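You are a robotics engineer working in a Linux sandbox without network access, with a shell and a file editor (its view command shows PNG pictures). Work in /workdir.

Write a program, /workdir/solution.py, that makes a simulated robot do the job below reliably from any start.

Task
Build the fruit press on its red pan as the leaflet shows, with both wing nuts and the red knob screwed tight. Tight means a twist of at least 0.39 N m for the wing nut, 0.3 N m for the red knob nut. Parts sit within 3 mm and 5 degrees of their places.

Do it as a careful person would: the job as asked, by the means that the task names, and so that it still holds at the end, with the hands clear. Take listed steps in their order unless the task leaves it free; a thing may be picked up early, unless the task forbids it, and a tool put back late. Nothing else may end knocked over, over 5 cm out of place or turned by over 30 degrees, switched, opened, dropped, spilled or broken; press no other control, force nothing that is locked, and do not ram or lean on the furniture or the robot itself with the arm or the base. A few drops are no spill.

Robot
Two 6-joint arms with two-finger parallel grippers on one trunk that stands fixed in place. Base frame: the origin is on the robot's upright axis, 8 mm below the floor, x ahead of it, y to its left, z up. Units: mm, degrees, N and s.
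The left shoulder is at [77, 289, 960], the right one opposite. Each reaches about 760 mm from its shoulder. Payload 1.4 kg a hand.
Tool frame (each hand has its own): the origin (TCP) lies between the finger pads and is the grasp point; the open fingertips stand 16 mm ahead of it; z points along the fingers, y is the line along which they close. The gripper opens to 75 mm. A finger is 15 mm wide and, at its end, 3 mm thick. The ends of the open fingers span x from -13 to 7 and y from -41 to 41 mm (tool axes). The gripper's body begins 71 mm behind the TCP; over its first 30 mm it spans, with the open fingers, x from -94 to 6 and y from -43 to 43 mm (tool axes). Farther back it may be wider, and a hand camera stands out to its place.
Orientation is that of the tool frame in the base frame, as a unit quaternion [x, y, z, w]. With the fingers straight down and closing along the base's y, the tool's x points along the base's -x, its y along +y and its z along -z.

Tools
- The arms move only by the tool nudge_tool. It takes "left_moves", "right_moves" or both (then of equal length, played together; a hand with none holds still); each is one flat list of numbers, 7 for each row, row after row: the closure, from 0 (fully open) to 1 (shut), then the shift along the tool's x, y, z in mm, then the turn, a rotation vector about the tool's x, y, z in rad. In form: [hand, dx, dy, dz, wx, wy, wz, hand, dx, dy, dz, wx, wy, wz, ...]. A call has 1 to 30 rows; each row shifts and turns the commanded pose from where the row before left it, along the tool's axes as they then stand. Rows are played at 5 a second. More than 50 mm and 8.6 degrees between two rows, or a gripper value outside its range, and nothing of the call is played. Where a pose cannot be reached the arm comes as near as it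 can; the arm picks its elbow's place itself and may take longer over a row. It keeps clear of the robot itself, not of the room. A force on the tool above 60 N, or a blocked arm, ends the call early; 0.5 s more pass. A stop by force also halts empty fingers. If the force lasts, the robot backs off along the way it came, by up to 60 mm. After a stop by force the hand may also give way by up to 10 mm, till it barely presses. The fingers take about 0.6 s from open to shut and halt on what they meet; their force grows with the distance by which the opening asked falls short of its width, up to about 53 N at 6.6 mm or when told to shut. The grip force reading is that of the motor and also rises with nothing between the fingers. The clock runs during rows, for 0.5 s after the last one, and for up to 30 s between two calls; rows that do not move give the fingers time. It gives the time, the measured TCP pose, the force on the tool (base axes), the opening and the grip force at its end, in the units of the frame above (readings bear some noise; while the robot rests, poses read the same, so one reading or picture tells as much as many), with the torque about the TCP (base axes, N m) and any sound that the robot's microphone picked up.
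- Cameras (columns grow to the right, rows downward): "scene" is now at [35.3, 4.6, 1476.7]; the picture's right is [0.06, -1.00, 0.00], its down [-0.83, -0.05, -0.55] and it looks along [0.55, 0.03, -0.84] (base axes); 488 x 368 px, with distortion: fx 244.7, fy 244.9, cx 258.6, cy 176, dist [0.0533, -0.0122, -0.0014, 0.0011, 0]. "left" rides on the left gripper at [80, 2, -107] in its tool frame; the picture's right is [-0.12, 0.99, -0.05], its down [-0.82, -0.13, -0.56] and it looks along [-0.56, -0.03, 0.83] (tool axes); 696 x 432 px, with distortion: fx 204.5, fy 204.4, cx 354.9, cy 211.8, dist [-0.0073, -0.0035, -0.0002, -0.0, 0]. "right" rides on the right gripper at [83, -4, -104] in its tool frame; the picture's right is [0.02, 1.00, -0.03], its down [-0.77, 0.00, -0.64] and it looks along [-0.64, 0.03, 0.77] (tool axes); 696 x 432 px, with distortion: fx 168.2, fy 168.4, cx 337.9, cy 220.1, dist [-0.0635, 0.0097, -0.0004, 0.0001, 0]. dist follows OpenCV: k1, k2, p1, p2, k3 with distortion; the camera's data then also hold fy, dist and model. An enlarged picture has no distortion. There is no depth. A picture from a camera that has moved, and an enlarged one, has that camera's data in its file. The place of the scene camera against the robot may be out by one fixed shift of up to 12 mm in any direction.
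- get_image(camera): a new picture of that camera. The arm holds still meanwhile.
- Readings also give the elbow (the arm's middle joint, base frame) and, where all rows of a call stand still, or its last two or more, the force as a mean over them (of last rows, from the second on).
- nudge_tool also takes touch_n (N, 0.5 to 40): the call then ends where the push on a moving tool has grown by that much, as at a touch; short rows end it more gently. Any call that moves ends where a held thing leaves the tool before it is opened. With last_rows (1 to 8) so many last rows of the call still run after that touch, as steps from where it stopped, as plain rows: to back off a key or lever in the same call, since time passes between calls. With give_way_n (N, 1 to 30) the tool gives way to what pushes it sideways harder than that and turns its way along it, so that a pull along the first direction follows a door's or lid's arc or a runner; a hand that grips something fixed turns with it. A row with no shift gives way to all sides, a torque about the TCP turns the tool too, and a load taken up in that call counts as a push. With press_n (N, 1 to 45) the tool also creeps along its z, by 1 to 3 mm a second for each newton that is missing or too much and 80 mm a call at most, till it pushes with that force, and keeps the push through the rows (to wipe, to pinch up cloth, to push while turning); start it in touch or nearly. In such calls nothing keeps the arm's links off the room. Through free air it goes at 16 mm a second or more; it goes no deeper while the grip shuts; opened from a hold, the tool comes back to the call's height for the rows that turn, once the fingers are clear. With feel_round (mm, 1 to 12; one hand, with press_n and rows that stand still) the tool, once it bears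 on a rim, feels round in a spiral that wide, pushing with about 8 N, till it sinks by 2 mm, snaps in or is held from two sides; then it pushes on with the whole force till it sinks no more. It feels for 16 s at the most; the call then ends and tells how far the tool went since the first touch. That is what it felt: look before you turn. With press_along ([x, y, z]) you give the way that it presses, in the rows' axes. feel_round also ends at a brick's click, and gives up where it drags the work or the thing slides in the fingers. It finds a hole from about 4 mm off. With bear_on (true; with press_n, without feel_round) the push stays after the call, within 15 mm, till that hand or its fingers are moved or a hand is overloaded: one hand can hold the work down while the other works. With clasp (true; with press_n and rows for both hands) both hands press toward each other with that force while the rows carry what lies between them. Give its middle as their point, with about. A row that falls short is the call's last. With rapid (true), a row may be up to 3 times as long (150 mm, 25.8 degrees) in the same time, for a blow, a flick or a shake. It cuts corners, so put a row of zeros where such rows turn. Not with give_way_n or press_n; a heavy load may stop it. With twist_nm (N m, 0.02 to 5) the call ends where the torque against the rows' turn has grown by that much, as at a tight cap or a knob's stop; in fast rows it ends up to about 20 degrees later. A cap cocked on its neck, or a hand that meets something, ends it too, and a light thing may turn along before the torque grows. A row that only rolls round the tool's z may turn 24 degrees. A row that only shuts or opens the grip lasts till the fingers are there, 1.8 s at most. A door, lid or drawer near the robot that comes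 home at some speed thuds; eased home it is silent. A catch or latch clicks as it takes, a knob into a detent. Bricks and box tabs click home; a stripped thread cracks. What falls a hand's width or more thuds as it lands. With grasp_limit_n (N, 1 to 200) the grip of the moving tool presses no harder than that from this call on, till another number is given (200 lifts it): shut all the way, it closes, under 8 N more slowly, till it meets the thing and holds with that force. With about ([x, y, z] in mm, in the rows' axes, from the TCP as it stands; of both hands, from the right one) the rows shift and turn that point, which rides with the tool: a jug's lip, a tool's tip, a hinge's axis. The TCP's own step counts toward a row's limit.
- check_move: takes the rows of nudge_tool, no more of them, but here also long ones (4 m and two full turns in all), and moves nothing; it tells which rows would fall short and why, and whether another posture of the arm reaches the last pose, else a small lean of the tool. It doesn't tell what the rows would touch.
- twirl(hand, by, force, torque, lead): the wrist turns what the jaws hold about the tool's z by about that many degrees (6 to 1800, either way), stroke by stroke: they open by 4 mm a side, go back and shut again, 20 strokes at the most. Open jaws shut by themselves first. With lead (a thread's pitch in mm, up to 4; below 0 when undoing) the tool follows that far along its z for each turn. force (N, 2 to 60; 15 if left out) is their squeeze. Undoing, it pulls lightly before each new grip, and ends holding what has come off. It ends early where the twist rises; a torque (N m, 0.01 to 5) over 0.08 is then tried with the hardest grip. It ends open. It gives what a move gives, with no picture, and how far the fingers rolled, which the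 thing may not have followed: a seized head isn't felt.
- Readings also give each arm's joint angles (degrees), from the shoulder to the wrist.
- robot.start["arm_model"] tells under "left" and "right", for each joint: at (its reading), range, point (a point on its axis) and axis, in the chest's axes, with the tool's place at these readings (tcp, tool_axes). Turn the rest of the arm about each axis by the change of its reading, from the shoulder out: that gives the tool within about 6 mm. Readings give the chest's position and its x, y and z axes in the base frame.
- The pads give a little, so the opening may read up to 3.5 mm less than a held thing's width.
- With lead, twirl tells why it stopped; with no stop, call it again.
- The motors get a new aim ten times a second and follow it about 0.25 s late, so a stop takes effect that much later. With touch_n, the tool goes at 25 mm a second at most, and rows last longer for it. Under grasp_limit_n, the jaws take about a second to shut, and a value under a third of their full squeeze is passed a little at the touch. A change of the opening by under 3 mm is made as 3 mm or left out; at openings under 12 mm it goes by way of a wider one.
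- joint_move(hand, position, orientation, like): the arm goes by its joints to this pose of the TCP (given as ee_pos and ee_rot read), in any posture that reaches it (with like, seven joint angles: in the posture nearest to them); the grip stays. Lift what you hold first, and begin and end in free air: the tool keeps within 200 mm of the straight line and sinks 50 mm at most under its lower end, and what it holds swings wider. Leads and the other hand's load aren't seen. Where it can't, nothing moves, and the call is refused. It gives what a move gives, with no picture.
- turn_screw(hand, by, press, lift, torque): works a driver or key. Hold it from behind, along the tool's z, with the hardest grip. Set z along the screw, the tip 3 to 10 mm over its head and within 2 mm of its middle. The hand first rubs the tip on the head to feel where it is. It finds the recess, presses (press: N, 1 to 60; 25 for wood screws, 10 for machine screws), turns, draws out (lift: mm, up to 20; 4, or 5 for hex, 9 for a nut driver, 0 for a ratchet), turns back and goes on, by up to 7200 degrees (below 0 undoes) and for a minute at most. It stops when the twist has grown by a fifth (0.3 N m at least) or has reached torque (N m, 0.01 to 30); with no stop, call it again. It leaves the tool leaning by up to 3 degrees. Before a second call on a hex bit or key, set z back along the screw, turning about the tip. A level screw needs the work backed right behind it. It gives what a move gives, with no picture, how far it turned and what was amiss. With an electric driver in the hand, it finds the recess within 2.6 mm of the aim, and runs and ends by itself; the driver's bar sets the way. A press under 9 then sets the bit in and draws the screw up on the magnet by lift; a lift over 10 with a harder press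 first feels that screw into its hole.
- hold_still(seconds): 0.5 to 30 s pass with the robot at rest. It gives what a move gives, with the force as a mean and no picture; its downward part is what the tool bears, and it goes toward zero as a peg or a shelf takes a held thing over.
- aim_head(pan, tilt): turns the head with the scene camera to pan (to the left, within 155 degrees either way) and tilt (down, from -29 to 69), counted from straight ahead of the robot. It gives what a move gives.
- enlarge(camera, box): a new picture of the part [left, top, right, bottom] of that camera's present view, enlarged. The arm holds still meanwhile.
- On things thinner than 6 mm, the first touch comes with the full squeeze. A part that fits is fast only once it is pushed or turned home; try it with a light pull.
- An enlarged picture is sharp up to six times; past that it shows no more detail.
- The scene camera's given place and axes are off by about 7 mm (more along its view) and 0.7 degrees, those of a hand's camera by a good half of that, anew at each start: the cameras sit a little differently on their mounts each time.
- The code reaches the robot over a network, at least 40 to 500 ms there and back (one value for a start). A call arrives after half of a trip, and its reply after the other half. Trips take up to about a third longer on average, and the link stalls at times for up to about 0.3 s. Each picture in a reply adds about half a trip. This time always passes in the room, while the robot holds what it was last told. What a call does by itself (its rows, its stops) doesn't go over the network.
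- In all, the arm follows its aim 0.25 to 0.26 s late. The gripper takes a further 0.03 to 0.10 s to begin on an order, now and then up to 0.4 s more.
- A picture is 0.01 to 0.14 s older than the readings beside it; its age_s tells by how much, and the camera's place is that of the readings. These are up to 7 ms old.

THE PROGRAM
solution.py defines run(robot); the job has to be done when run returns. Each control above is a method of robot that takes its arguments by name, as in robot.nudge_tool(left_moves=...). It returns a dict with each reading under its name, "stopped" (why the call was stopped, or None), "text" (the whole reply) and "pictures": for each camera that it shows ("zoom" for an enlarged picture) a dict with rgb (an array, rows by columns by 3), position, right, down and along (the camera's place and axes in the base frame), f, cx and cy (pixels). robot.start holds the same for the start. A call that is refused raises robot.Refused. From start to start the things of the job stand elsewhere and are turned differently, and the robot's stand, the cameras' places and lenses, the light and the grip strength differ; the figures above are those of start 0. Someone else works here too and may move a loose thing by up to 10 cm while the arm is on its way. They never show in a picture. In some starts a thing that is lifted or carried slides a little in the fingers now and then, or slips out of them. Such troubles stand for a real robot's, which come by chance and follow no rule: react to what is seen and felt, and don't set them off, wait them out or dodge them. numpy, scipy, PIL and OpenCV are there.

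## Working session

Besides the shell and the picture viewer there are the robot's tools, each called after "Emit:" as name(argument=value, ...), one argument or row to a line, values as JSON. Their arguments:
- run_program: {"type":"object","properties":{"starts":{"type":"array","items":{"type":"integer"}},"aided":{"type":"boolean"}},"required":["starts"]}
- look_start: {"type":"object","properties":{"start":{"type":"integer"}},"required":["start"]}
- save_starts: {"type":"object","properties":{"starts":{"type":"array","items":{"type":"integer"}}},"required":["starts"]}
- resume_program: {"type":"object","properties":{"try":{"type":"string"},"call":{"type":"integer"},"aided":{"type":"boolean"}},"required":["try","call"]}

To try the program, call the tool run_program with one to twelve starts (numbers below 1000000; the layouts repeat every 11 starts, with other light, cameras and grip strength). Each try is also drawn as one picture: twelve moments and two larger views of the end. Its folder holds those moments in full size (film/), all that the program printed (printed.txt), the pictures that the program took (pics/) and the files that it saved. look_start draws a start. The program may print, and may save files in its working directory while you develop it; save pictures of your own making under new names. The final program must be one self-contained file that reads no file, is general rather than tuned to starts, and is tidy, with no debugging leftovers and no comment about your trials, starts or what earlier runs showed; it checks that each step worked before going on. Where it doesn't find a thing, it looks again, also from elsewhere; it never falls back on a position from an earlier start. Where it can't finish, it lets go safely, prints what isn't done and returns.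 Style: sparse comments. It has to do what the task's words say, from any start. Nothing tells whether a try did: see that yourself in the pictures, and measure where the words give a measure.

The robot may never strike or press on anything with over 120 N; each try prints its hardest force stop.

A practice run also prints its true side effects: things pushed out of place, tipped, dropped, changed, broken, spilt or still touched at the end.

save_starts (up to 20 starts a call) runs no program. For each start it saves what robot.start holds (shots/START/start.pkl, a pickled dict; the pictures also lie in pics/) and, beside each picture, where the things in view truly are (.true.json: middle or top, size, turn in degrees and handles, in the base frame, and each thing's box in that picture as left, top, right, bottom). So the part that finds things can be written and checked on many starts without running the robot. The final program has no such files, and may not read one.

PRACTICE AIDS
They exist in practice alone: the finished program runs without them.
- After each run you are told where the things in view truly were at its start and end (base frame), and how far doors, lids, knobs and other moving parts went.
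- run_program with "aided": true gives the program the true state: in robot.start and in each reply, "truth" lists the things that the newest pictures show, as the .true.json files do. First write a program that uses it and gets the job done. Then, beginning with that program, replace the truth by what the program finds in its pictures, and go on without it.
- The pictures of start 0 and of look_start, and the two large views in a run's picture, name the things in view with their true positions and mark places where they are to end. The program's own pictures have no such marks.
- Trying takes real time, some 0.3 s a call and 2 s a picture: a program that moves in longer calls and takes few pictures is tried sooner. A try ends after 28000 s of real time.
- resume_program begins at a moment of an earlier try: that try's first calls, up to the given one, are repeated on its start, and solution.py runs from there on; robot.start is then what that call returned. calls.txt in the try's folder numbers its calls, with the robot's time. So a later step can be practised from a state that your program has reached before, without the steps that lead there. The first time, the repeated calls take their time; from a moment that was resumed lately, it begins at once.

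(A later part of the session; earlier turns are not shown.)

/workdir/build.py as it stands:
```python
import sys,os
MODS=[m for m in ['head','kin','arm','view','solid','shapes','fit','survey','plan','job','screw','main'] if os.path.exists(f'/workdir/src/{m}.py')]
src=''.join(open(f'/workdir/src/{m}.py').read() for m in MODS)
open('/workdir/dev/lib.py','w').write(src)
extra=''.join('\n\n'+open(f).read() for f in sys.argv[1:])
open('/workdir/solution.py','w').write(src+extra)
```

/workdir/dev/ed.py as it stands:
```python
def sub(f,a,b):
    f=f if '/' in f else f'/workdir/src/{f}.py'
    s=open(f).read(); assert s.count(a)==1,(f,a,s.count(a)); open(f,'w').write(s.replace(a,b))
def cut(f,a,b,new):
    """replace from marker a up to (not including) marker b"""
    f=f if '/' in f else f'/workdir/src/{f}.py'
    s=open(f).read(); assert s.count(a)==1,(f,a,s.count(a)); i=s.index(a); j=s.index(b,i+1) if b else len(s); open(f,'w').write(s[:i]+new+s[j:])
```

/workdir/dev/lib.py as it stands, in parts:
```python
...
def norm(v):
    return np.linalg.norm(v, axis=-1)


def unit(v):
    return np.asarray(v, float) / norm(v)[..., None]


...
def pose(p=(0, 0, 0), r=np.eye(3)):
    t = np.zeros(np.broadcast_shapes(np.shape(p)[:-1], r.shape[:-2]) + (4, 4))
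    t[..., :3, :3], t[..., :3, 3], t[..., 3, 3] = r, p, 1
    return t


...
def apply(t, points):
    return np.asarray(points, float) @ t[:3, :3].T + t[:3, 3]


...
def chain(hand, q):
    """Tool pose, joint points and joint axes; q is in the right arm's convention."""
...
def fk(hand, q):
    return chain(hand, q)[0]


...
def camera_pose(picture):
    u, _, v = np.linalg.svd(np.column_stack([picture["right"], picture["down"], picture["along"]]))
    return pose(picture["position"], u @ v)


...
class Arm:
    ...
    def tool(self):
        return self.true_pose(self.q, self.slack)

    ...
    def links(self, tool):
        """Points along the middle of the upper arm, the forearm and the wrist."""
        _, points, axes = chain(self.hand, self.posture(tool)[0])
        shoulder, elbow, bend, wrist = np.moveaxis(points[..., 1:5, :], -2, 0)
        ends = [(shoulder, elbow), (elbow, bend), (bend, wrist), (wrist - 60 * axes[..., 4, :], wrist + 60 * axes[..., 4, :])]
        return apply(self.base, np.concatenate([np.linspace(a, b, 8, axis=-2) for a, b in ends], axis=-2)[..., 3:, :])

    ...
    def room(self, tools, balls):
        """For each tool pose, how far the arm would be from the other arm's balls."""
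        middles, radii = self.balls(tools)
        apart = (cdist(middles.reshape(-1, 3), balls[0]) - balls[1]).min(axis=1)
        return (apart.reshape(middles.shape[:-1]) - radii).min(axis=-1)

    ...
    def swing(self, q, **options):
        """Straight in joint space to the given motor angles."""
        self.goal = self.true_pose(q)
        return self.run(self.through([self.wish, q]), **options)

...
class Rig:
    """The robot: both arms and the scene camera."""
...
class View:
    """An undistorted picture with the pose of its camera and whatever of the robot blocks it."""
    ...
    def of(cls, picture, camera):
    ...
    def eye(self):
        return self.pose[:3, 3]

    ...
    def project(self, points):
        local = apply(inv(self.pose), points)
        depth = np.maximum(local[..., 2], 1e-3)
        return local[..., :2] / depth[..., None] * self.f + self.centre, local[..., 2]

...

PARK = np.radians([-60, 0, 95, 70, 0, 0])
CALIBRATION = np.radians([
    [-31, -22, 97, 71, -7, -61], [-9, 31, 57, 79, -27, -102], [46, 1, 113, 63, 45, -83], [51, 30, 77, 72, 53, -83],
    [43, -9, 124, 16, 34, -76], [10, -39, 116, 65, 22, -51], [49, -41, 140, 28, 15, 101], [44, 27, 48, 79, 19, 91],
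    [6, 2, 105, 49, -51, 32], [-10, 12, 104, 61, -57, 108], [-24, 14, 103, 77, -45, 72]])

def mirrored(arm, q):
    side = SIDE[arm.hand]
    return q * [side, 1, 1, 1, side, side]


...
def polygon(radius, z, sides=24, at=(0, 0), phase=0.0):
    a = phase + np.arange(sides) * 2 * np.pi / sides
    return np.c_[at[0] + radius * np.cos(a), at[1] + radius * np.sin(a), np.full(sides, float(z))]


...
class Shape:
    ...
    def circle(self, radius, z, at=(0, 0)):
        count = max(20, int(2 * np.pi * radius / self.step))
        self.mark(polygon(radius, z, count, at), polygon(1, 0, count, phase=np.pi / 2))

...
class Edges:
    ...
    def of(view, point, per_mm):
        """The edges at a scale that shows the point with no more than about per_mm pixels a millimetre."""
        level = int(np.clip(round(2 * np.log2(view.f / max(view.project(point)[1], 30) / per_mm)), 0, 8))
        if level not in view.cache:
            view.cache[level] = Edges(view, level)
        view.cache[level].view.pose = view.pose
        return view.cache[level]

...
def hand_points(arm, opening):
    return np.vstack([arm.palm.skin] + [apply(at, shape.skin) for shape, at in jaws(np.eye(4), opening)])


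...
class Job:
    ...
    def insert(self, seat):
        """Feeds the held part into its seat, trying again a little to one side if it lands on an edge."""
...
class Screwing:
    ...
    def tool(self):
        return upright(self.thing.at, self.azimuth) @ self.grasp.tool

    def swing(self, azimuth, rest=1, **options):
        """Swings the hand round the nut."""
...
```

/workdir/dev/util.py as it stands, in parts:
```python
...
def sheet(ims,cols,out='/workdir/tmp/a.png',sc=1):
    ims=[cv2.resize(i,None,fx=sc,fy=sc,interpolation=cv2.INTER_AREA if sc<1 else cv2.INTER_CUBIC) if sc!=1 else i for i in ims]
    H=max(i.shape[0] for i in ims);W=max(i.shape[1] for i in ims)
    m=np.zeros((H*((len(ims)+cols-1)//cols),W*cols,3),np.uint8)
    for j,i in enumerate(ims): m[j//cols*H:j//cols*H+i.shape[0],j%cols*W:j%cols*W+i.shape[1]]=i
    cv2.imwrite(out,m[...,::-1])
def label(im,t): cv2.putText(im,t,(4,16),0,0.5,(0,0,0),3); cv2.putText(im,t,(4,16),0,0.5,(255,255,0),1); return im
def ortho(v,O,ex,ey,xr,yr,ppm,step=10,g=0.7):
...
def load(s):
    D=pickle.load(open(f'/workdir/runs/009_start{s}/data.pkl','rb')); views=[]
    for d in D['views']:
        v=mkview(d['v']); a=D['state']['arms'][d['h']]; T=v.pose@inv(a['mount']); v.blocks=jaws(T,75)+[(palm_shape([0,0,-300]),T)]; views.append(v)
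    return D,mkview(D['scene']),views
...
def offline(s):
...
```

View /workdir/tmp/a.png

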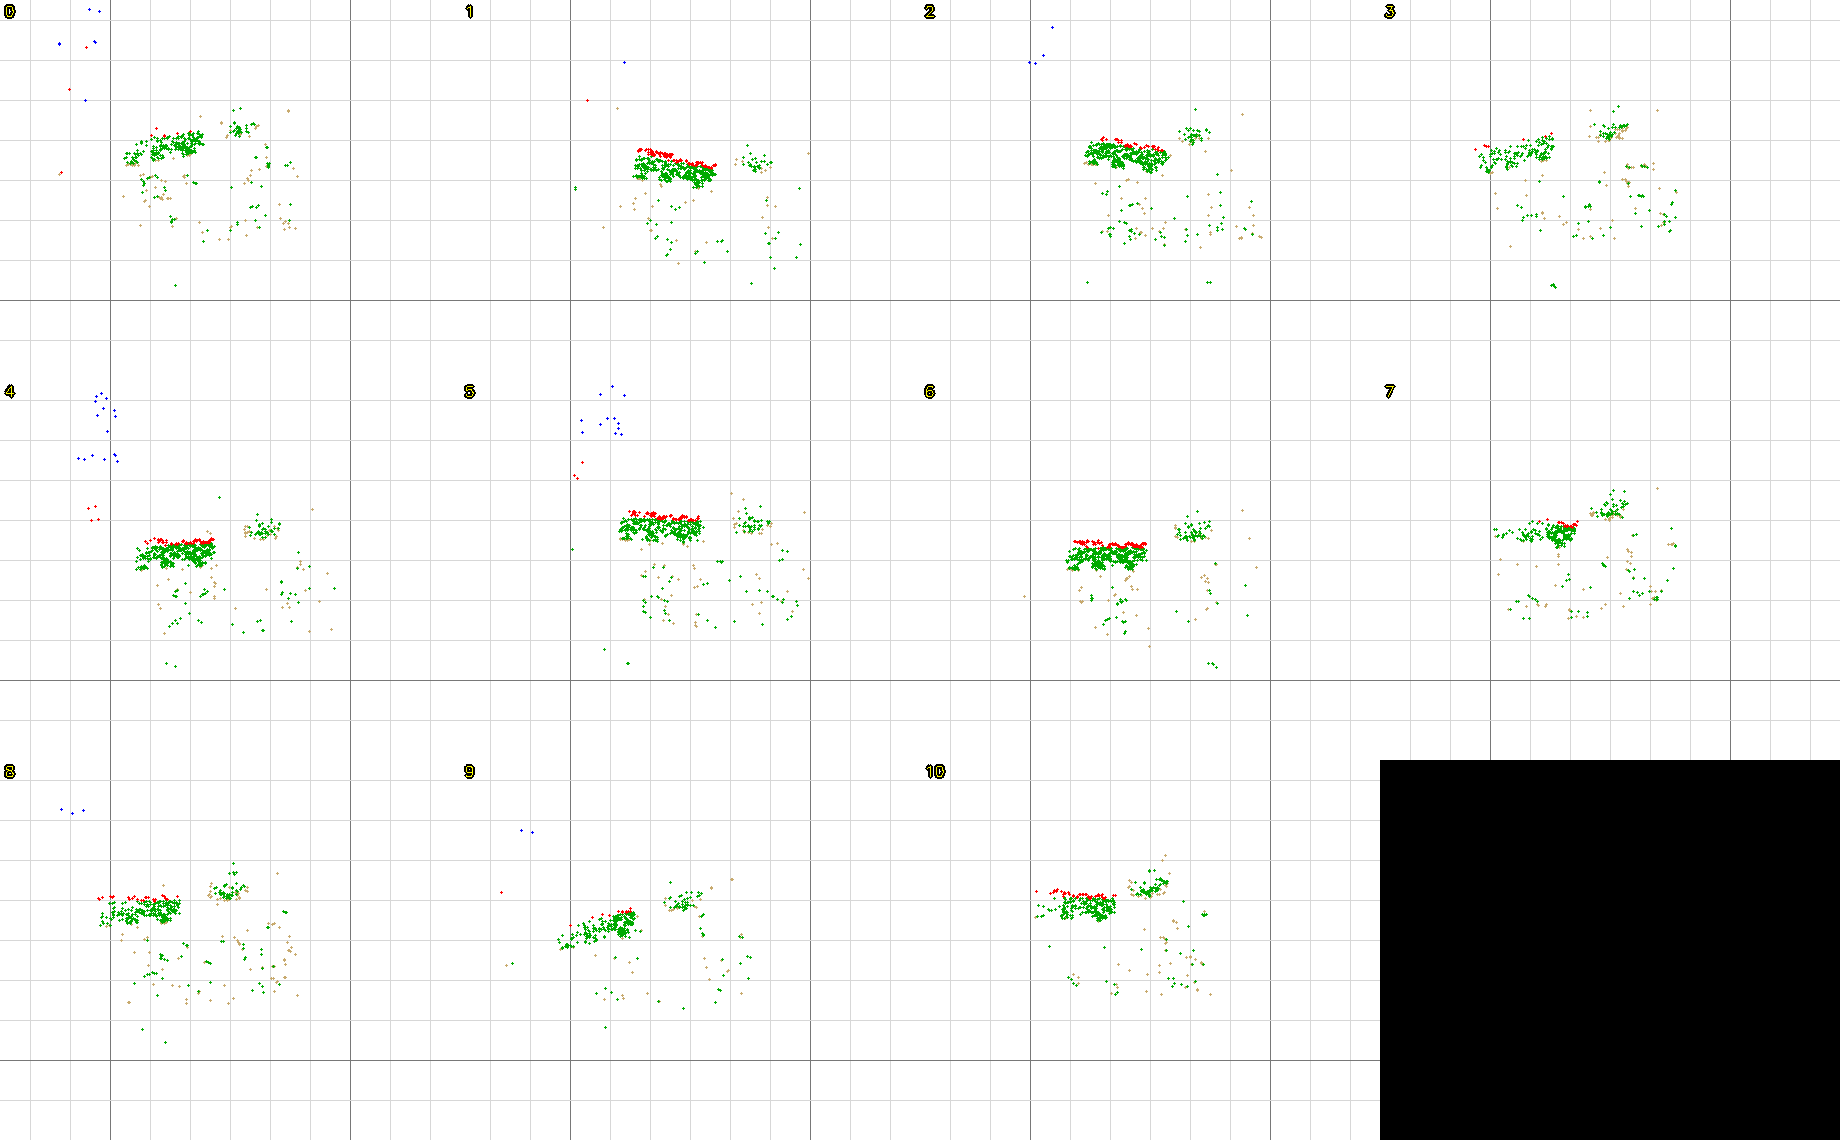

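View /workdir/tmp/b.png

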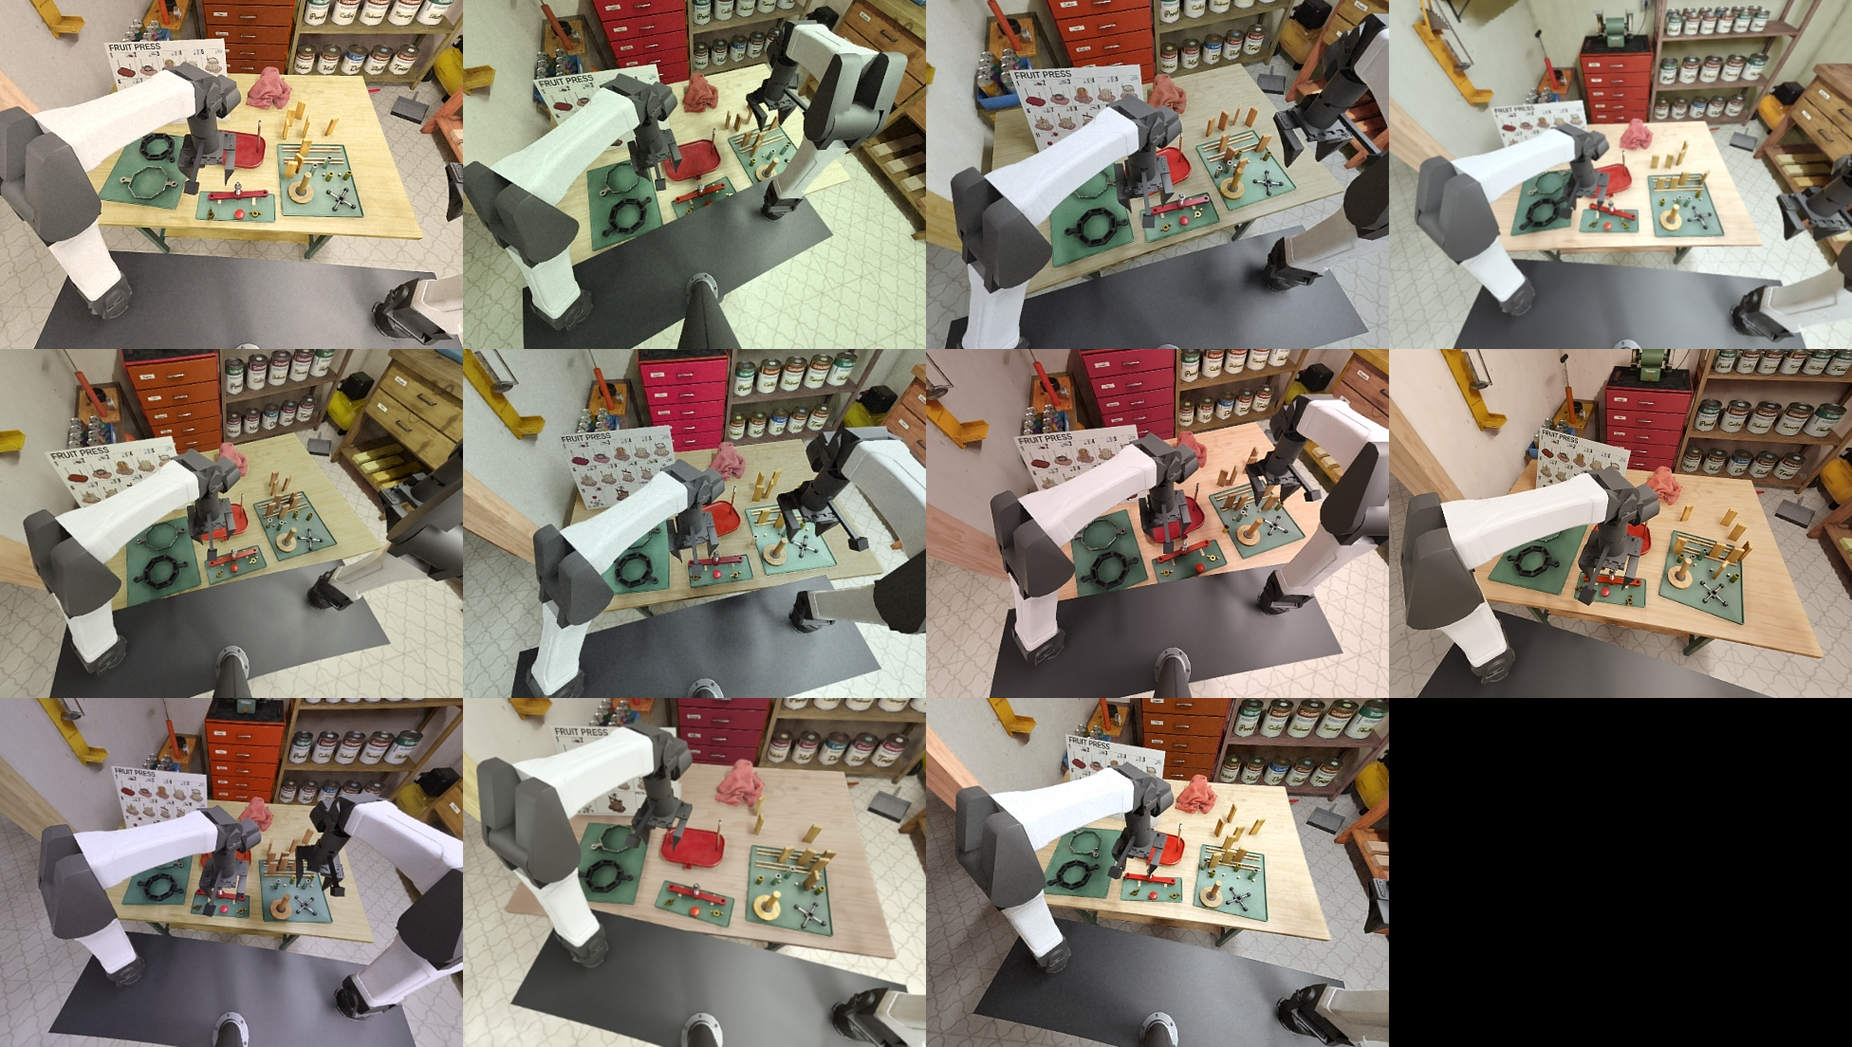

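```bash
cd /workdir && cat > tmp/t14.py <<'E'
def run(robot):
    import pickle
    rig=Rig(robot); out=[]
    for a in rig.arms.values(): a.swing(mirrored(a,np.radians([0,-20,110,60,0,0])))
    for pan,tilt in (45,30),(90,30),(-45,30),(-90,30):
        robot.aim_head(pan=pan,tilt=tilt); r=robot.get_image(camera='scene'); out.append(r['pictures']['scene'])
    a=rig.arms['left']
    for q in [0,-20,90,20,-60,0],[0,15,70,5,-70,0]:
        a.swing(np.radians(q),rest=2); out.append(robot.get_image(camera='left')['pictures']['left'])
    pickle.dump(out,open('room.pkl','wb'))
E
python3 build.py tmp/t14.py; python3 - <<'E'
import sys; sys.path.insert(0,'/workdir/dev')
from util import *
for q in [0,-20,110,60,0,0],[0,-20,90,20,-60,0],[0,15,70,5,-70,0]: print(fk('left',np.radians(q))[:3,2:].T)
E
```

```text
[[   0.5    0.    -0.9]
 [ 316.7  300.  1038. ]]
[[   0.5    0.9    0. ]
 [ 356.6  444.  1304.2]]
[[   0.3    0.9    0. ]
 [ 518.   456.3 1252.1]]
```

Emit:
run_program(
  starts=[1,6],
  aided=true,
)

```text
start 1: the program ran to its end; ended at 22 s after 14 calls; force stops 0; side effects: none; picture: runs/028_start1/film.png
truly, at the start (base frame, mm): press pan middle [388.0, -153.0, 843.0], turned -96.0 degrees; foot ring middle [273.0, 156.0, 763.0], turned 109.0 degrees; oak stave middle [315.0, -414.0, 802.0], turned 111.0 degrees; oak stave middle [347.0, -454.0, 802.0], turned 88.0 degrees; oak stave middle [375.0, -408.0, 802.0], turned -84.0 degrees; oak stave middle [473.0, -420.0, 797.0], turned 176.0 degrees; oak stave middle [505.0, -385.0, 797.0], turned -22.0 degrees; oak stave middle [489.0, -494.0, 797.0], turned -38.0 degrees; oak stave middle [561.0, -546.0, 797.0], turned 179.0 degrees; oak stave middle [399.0, -572.0, 802.0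], turned 88.0 degrees; long sleeve middle [268.0, -537.0, 785.0], turned -71.0 degrees; short sleeve middle [273.0, -384.0, 776.0], turned 15.0 degrees; long sleeve middle [270.0, -469.0, 785.0], turned -151.0 degrees; short sleeve middle [283.0, -568.0, 776.0], turned -139.0 degrees; top hoop middle [433.0, 137.0, 763.0], turned -67.0 degrees; press plate middle [207.0, -411.0, 818.0], turned 163.0 degrees
truly, at the end (base frame, mm): press pan middle [388.0, -153.0, 843.0], turned -96.0 degrees; foot ring middle [273.0, 156.0, 763.0], turned 109.0 degrees; oak stave middle [315.0, -414.0, 802.0], turned 111.0 degrees; oak stave middle [347.0, -454.0, 802.0], turned 88.0 degrees; oak stave middle [375.0, -408.0, 802.0], turned -84.0 degrees; oak stave middle [473.0, -420.0, 797.0], turned 176.0 degrees; oak stave middle [505.0, -385.0, 797.0], turned -22.0 degrees; oak stave middle [489.0, -494.0, 797.0], turned -38.0 degrees; oak stave middle [561.0, -546.0, 797.0], turned 179.0 degrees; oak stave middle [399.0, -572.0, 802.0], turned 88.0 degrees; long sleeve middle [268.0, -537.0, 785.0], turned -71.0 degrees; short sleeve middle [273.0, -384.0, 776.0], turned 15.0 degrees; long sleeve middle [270.0, -469.0, 785.0], turned -151.0 degrees; short sleeve middle [283.0, -568.0, 776.0], turned -139.0 degrees; top hoop middle [433.0, 137.0, 763.0], turned -67.0 degrees; press plate middle [207.0, -411.0, 818.0], turned 163.0 degrees

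start 6: the program ran to its end; ended at 23 s after 14 calls; force stops 0; side effects: none; picture: runs/028_start6/film.png
truly, at the start (base frame, mm): press pan middle [425.0, -86.0, 840.0], turned -73.0 degrees; foot ring middle [263.0, 181.0, 758.0], turned 102.0 degrees; oak stave middle [455.0, -322.0, 799.0], turned 100.0 degrees; oak stave middle [443.0, -365.0, 799.0], turned 108.0 degrees; oak stave middle [422.0, -481.0, 799.0], turned -101.0 degrees; oak stave middle [486.0, -497.0, 799.0], turned 100.0 degrees; oak stave middle [587.0, -330.0, 794.0], turned -129.0 degrees; oak stave middle [639.0, -475.0, 794.0], turned 77.0 degrees; oak stave middle [687.0, -505.0, 794.0], turned -2.0 degrees; oak stave middle [592.0, -382.0, 794.0], turned -15.0 degrees; long sleeve middle [389.0, -352.0, 782.0], turned -137.0 degrees; short sleeve middle [350.0, -280.0, 767.0], turned -18.0 degrees; long sleeve middle [414.0, -377.0, 782.0], turned -14.0 degrees; short sleeve middle [415.0, -529.0, 772.0], turned 76.0 degrees; top hoop middle [413.0, 221.0, 758.0], turned -93.0 degrees; press plate middle [313.0, -362.0, 815.0], turned -52.0 degrees
truly, at the end (base frame, mm): press pan middle [425.0, -86.0, 840.0], turned -73.0 degrees; foot ring middle [263.0, 181.0, 758.0], turned 102.0 degrees; oak stave middle [455.0, -322.0, 799.0], turned 100.0 degrees; oak stave middle [443.0, -365.0, 799.0], turned 108.0 degrees; oak stave middle [422.0, -481.0, 799.0], turned -101.0 degrees; oak stave middle [486.0, -497.0, 799.0], turned 100.0 degrees; oak stave middle [587.0, -330.0, 794.0], turned -129.0 degrees; oak stave middle [639.0, -475.0, 794.0], turned 77.0 degrees; oak stave middle [687.0, -505.0, 794.0], turned -2.0 degrees; oak stave middle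 [592.0, -382.0, 794.0], turned -15.0 degrees; long sleeve middle [389.0, -352.0, 782.0], turned -137.0 degrees; short sleeve middle [350.0, -280.0, 767.0], turned -18.0 degrees; long sleeve middle [414.0, -377.0, 782.0], turned -14.0 degrees; short sleeve middle [415.0, -529.0, 772.0], turned 76.0 degrees; top hoop middle [413.0, 221.0, 758.0], turned -93.0 degrees; press plate middle [313.0, -362.0, 815.0], turned -52.0 degrees
```

```bash
cd /workdir && python3 - <<'E'
import sys; sys.path.insert(0,'/workdir/dev')
from util import *
ims=[]
for s in 1,6:
    for p in pickle.load(open(f'runs/028_start{s}/room.pkl','rb')):
        v=View.of(p,camera_pose(p)); im=v.rgb.copy()
        if s==6:
            uv,d=v.project(np.array([[348,546,1264.]]))
            if d[0]>20: cv2.circle(im,tuple(map(int,uv[0])),5,(0,255,255),2)
        ims.append(im)
sheet(ims,3)
E
```

```text
(no output)
```

View /workdir/tmp/a.png

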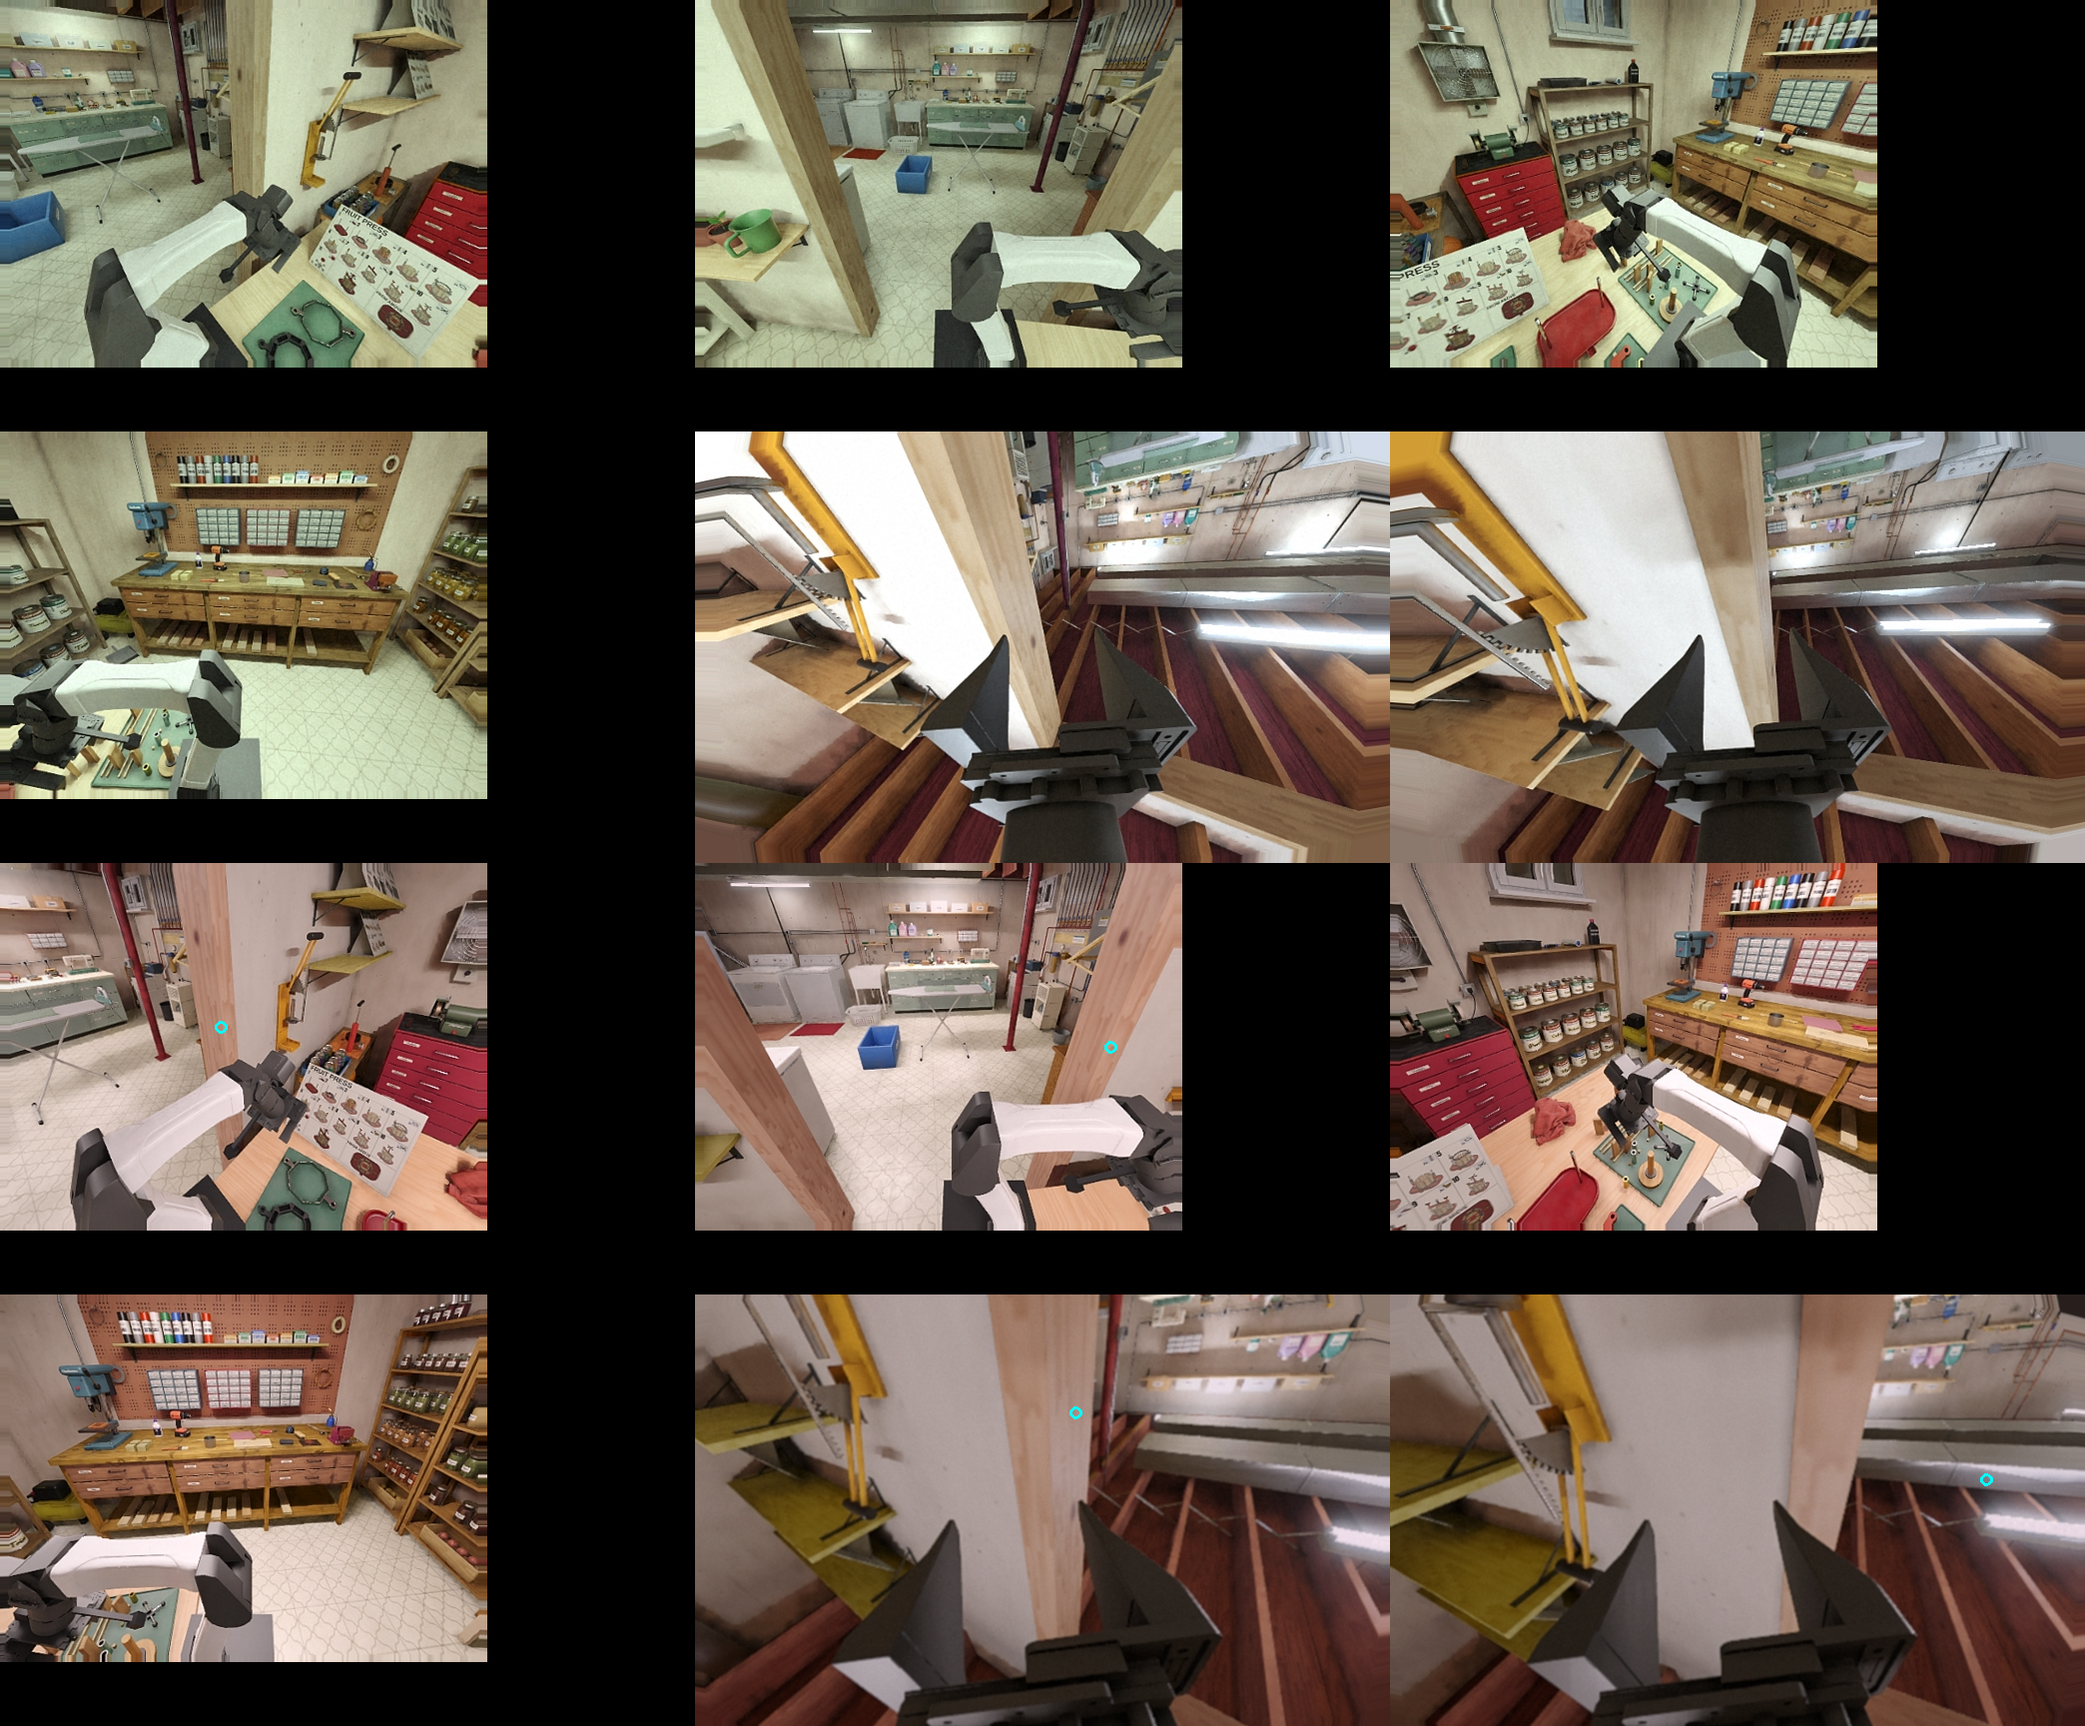

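```bash
cd /workdir && cat > tmp/p4.py <<'E'
import sys; sys.path.insert(0,'/workdir/dev')
from util import *
def cross(V,U):
    A=np.zeros((2,2)); b=np.zeros(2)
    for k,uv in U.items():
        v=V[k]; d=unit((v.pose[:3,:3]@np.r_[(np.array(uv)-v.centre)/v.f,1])[:2]); M=np.eye(2)-np.outer(d,d); A+=M; b+=M@v.eye[:2]
    return np.linalg.solve(A,b)
V={s:[View.of(p,camera_pose(p)) for p in pickle.load(open(f'runs/028_start{s}/room.pkl','rb'))] for s in (1,6)}
print(6,'junction',cross(V[6],{0:(238,166),4:(316,154),5:(405,154)}),'corner',cross(V[6],{4:(354,154),5:(476,154)}),'far',cross(V[6],{0:(199,166),4:(397,154)}))
print(1,'junction',cross(V[1],{0:(267,120),4:(253,120),5:(334,120)}),'corner',cross(V[1],{4:(295,120),5:(368,120)}),'far',cross(V[1],{0:(230,120),4:(336,120)}))
ims=[]
for s in range(11):
    D,sv,_=load(s); W=pickle.load(open(f'tmp/w{s}.pkl','rb')); p=D['start']['pictures']['scene']; v=View.of(p,sv.pose)
    ims.append(label(ortho(v,[0,0,W['table']],[0,-1,0],[1,0,0],(-900,900),(0,1100),0.3,100),str(s)))
sheet(ims,3)
E
python3 tmp/p4.py
```

```text
6 junction [477.5 635.5] corner [408.3 622. ] far [393.6 778. ]
1 junction [553.7 518.8] corner [538.6 580.8] far [560.6 727.7]
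```

View /workdir/tmp/a.png

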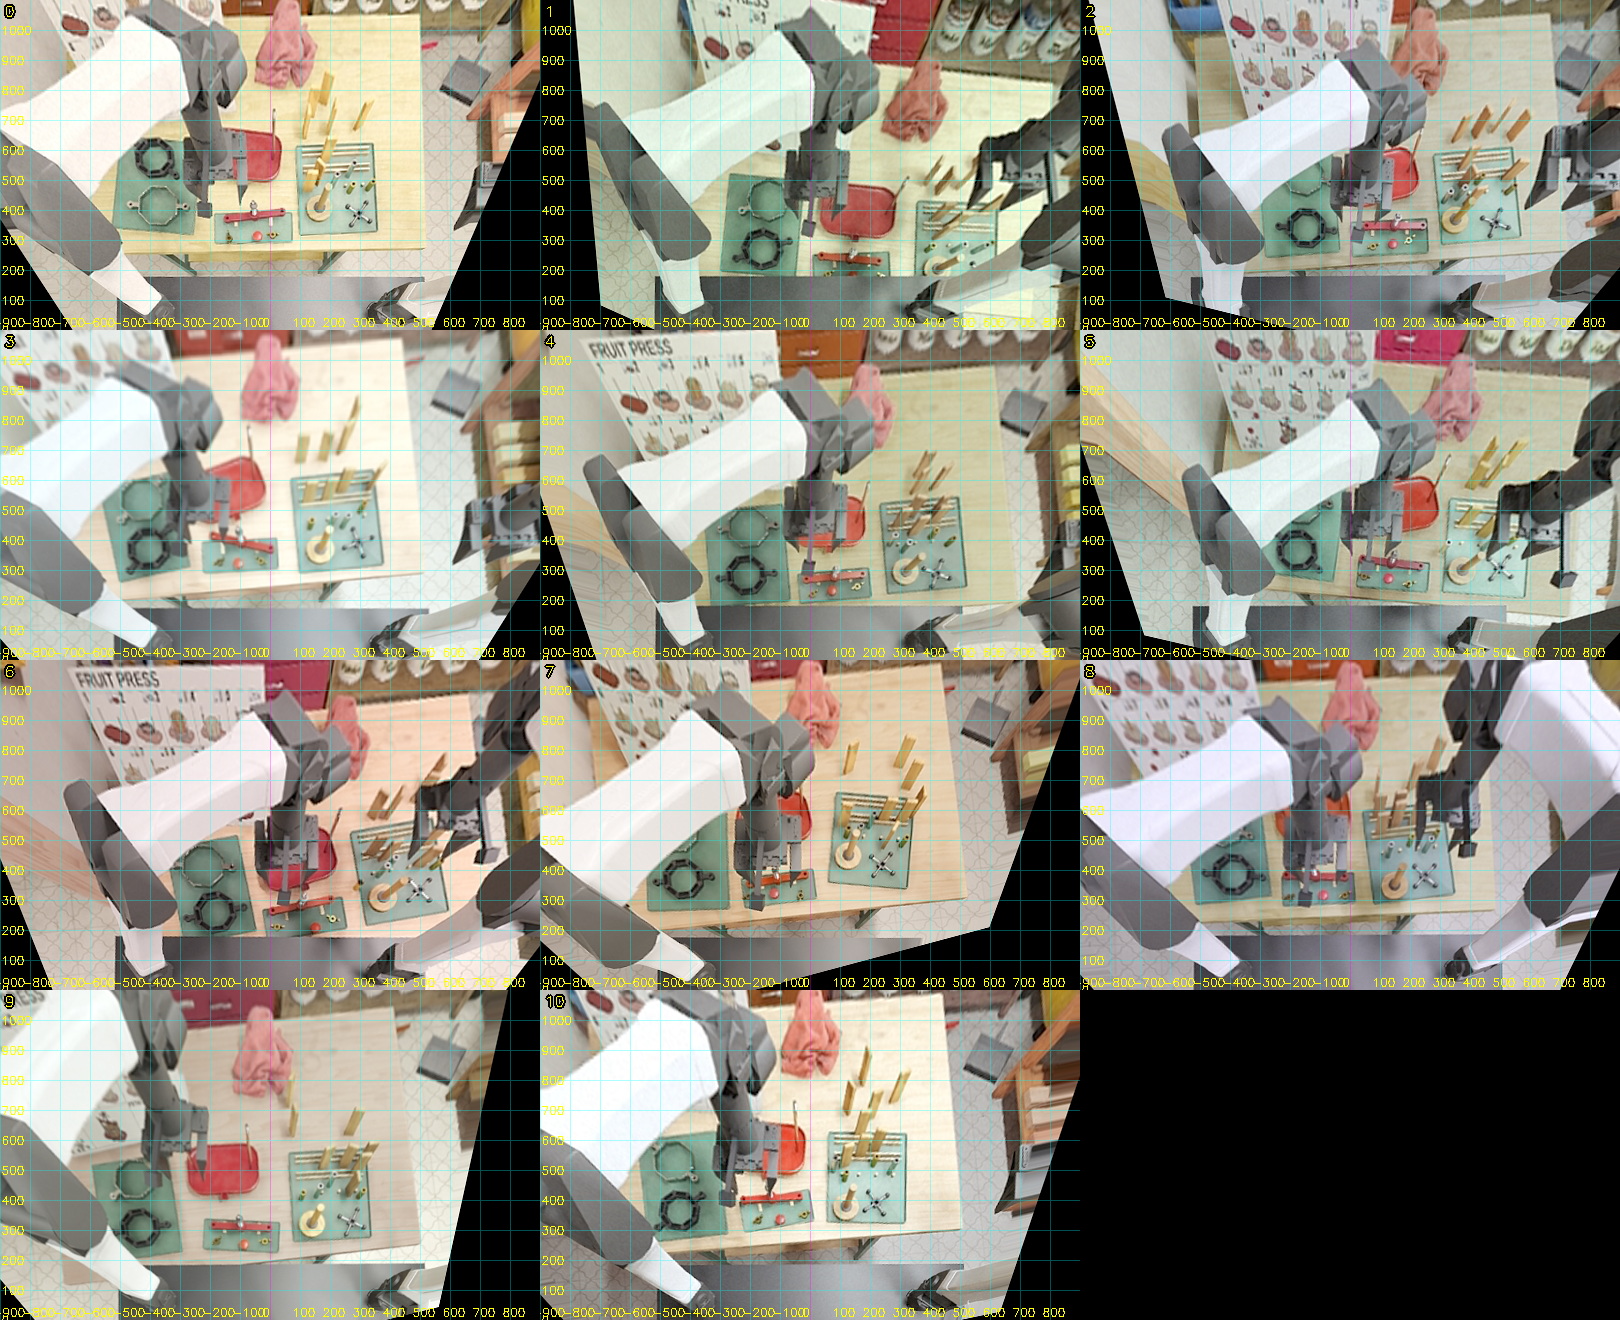

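```bash
cd /workdir && cat > tmp/p5.py <<'E'
import sys; sys.path.insert(0,'/workdir/dev')
from util import *
def pts(a,q):
    T,P,A=chain(a.hand,q); L=a.links(T); ring=polygon(45,0,12)
    return np.vstack([apply(T,hand_points(a,75)),(L[:,None]+ring).reshape(-1,3)])
for PK in [-60,0,95,70,0,0],[-62,-22,112,70,0,0]:
  print('PARK',PK,fk('left',np.radians(PK)*[-1,1,1,1,1,1])[:3,3])
  for s in 0,6:
    rig,w=offline(s); a=rig.arms['left']; a.base=np.eye(4); Q=[a.q]+[mirrored(a,q) for q in [np.radians(PK),*CALIBRATION,np.radians(PK)]]; out=[]
    for q0,q1 in zip(Q,Q[1:]):
        P=np.vstack([pts(a,q) for q in np.linspace(q0,q1,20)]); d=np.array([350,520])-P[:,:2]
        out.append(np.where((d<0).all(1),d.max(1),norm(d.clip(0))).min())
    print(np.array(out))
for s in range(11):
    rig,w=offline(s); print(s,w.pan.at,np.mean([w.of(k)[0].at for k in('ring','hoop')],0)-w.pan.at,rig.arms['left'].tool()[:3,3],rig.arms['right'].tool()[:3,3])
E
python3 tmp/p5.py
```

```text
PARK [-60, 0, 95, 70, 0, 0] [ 204.5  550.3 1018.9]
[-28.3  26.2  -8.5  37.2 278.7 273.  143.6 143.6 316.1 204.4 108.1  24.6 -33.2]
[-35.9  26.2 -14.9  34.7 278.7 271.2 143.6 143.6 316.1 204.4 108.1  24.6 -33.2]
PARK [-62, -22, 112, 70, 0, 0] [ 157.1  482.7 1023.9]
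[ 24.5  51.   -8.5  37.2 278.7 273.  143.6 143.6 316.1 204.4 108.1  24.6 -11.8]
[ 17.6  51.  -14.9  34.7 278.7 271.2 143.6 143.6 316.1 204.4 108.1  24.6 -11.8]
0 [571.   81.1 762.3] [-85.3 290.9 -10.8] [303.7 113.1 973.9] [ 244.  -470.4  970.4]
1 [ 388.6 -153.8  765.7] [-43.8 300.2 -12.5] [263.7 -16.9 976. ] [ 286.8 -411.5  977.5]
2 [498.7 -99.8 747.2] [-76.6 247.6 -12.2] [266.3 -26.3 955.9] [ 260.6 -406.9 1026. ]
3 [555.1 143.7 741.8] [-108.   267.5  -13. ] [287.2 149.1 953. ] [ 239.5 -470.7  950.4]
4 [451.1 -59.5 758.1] [-94.4 264.9 -11.9] [264.8 -15.  968.8] [ 170.6 -527.4 1009. ]
5 [ 501.8 -160.4  743.7] [-63.7 327.4 -12.8] [262.3 -49.8 954.1] [ 236.1 -342.1  998.8]
6 [425.4 -85.8 761.5] [-95.  284.9 -12.1] [258.1 -39.4 972.2] [ 315.9 -365.3  974.3]
7 [550.1 118.6 762.4] [-109.1  305.9  -11.9] [246.7  92.1 999.3] [ 242.3 -472.8  969.6]
8 [580.8 123.7 763.6] [-122.2  275.1  -12.1] [261.7  74.7 973.6] [ 338.5 -189.5  974.4]
9 [491.7 154.  766.9] [-109.   281.5  -11.5] [339.3 201.7 978.5] [ 267.1 -459.7  975.1]
10 [560.2 133.7 765.9] [-121.5  303.2  -10.5] [304.3 137.7 977.5] [ 262.9 -467.5  975.6]
```

```bash
cd /workdir && python3 - <<'E'
import sys; sys.path.insert(0,'dev')
from ed import *
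sub('view','PARK = np.radians([-60, 0, 95, 70, 0, 0])','PARK = np.radians([-66, -24, 112, 72, 0, 0])')
sub('view','[-31, -22, 97, 71, -7, -61], [-9, 31, 57, 79, -27, -102]','[-29, -22, 97, 71, -7, -61], [-2, 31, 57, 79, -27, -102]')
sub('view','[-24, 14, 103, 77, -45, 72]','[-15, 12, 103, 77, -45, 72]')
sub('/workdir/tmp/p5.py','[-60,0,95,70,0,0],[-62,-22,112,70,0,0]','np.degrees(PARK),')
E
python3 build.py && python3 tmp/p5.py | head -3
```

```text
PARK [-66. -24. 112.  72.   0.   0.] [ 139.8  479.2 1028.8]
[ 30.2  54.1  10.3  91.1 278.7 273.  143.6 143.6 316.1 204.4 108.1  80.4  -0.3]
[ 21.3  54.1   3.6  89.8 278.7 271.2 143.6 143.6 316.1 204.4 108.1  80.4  -0.3]
```

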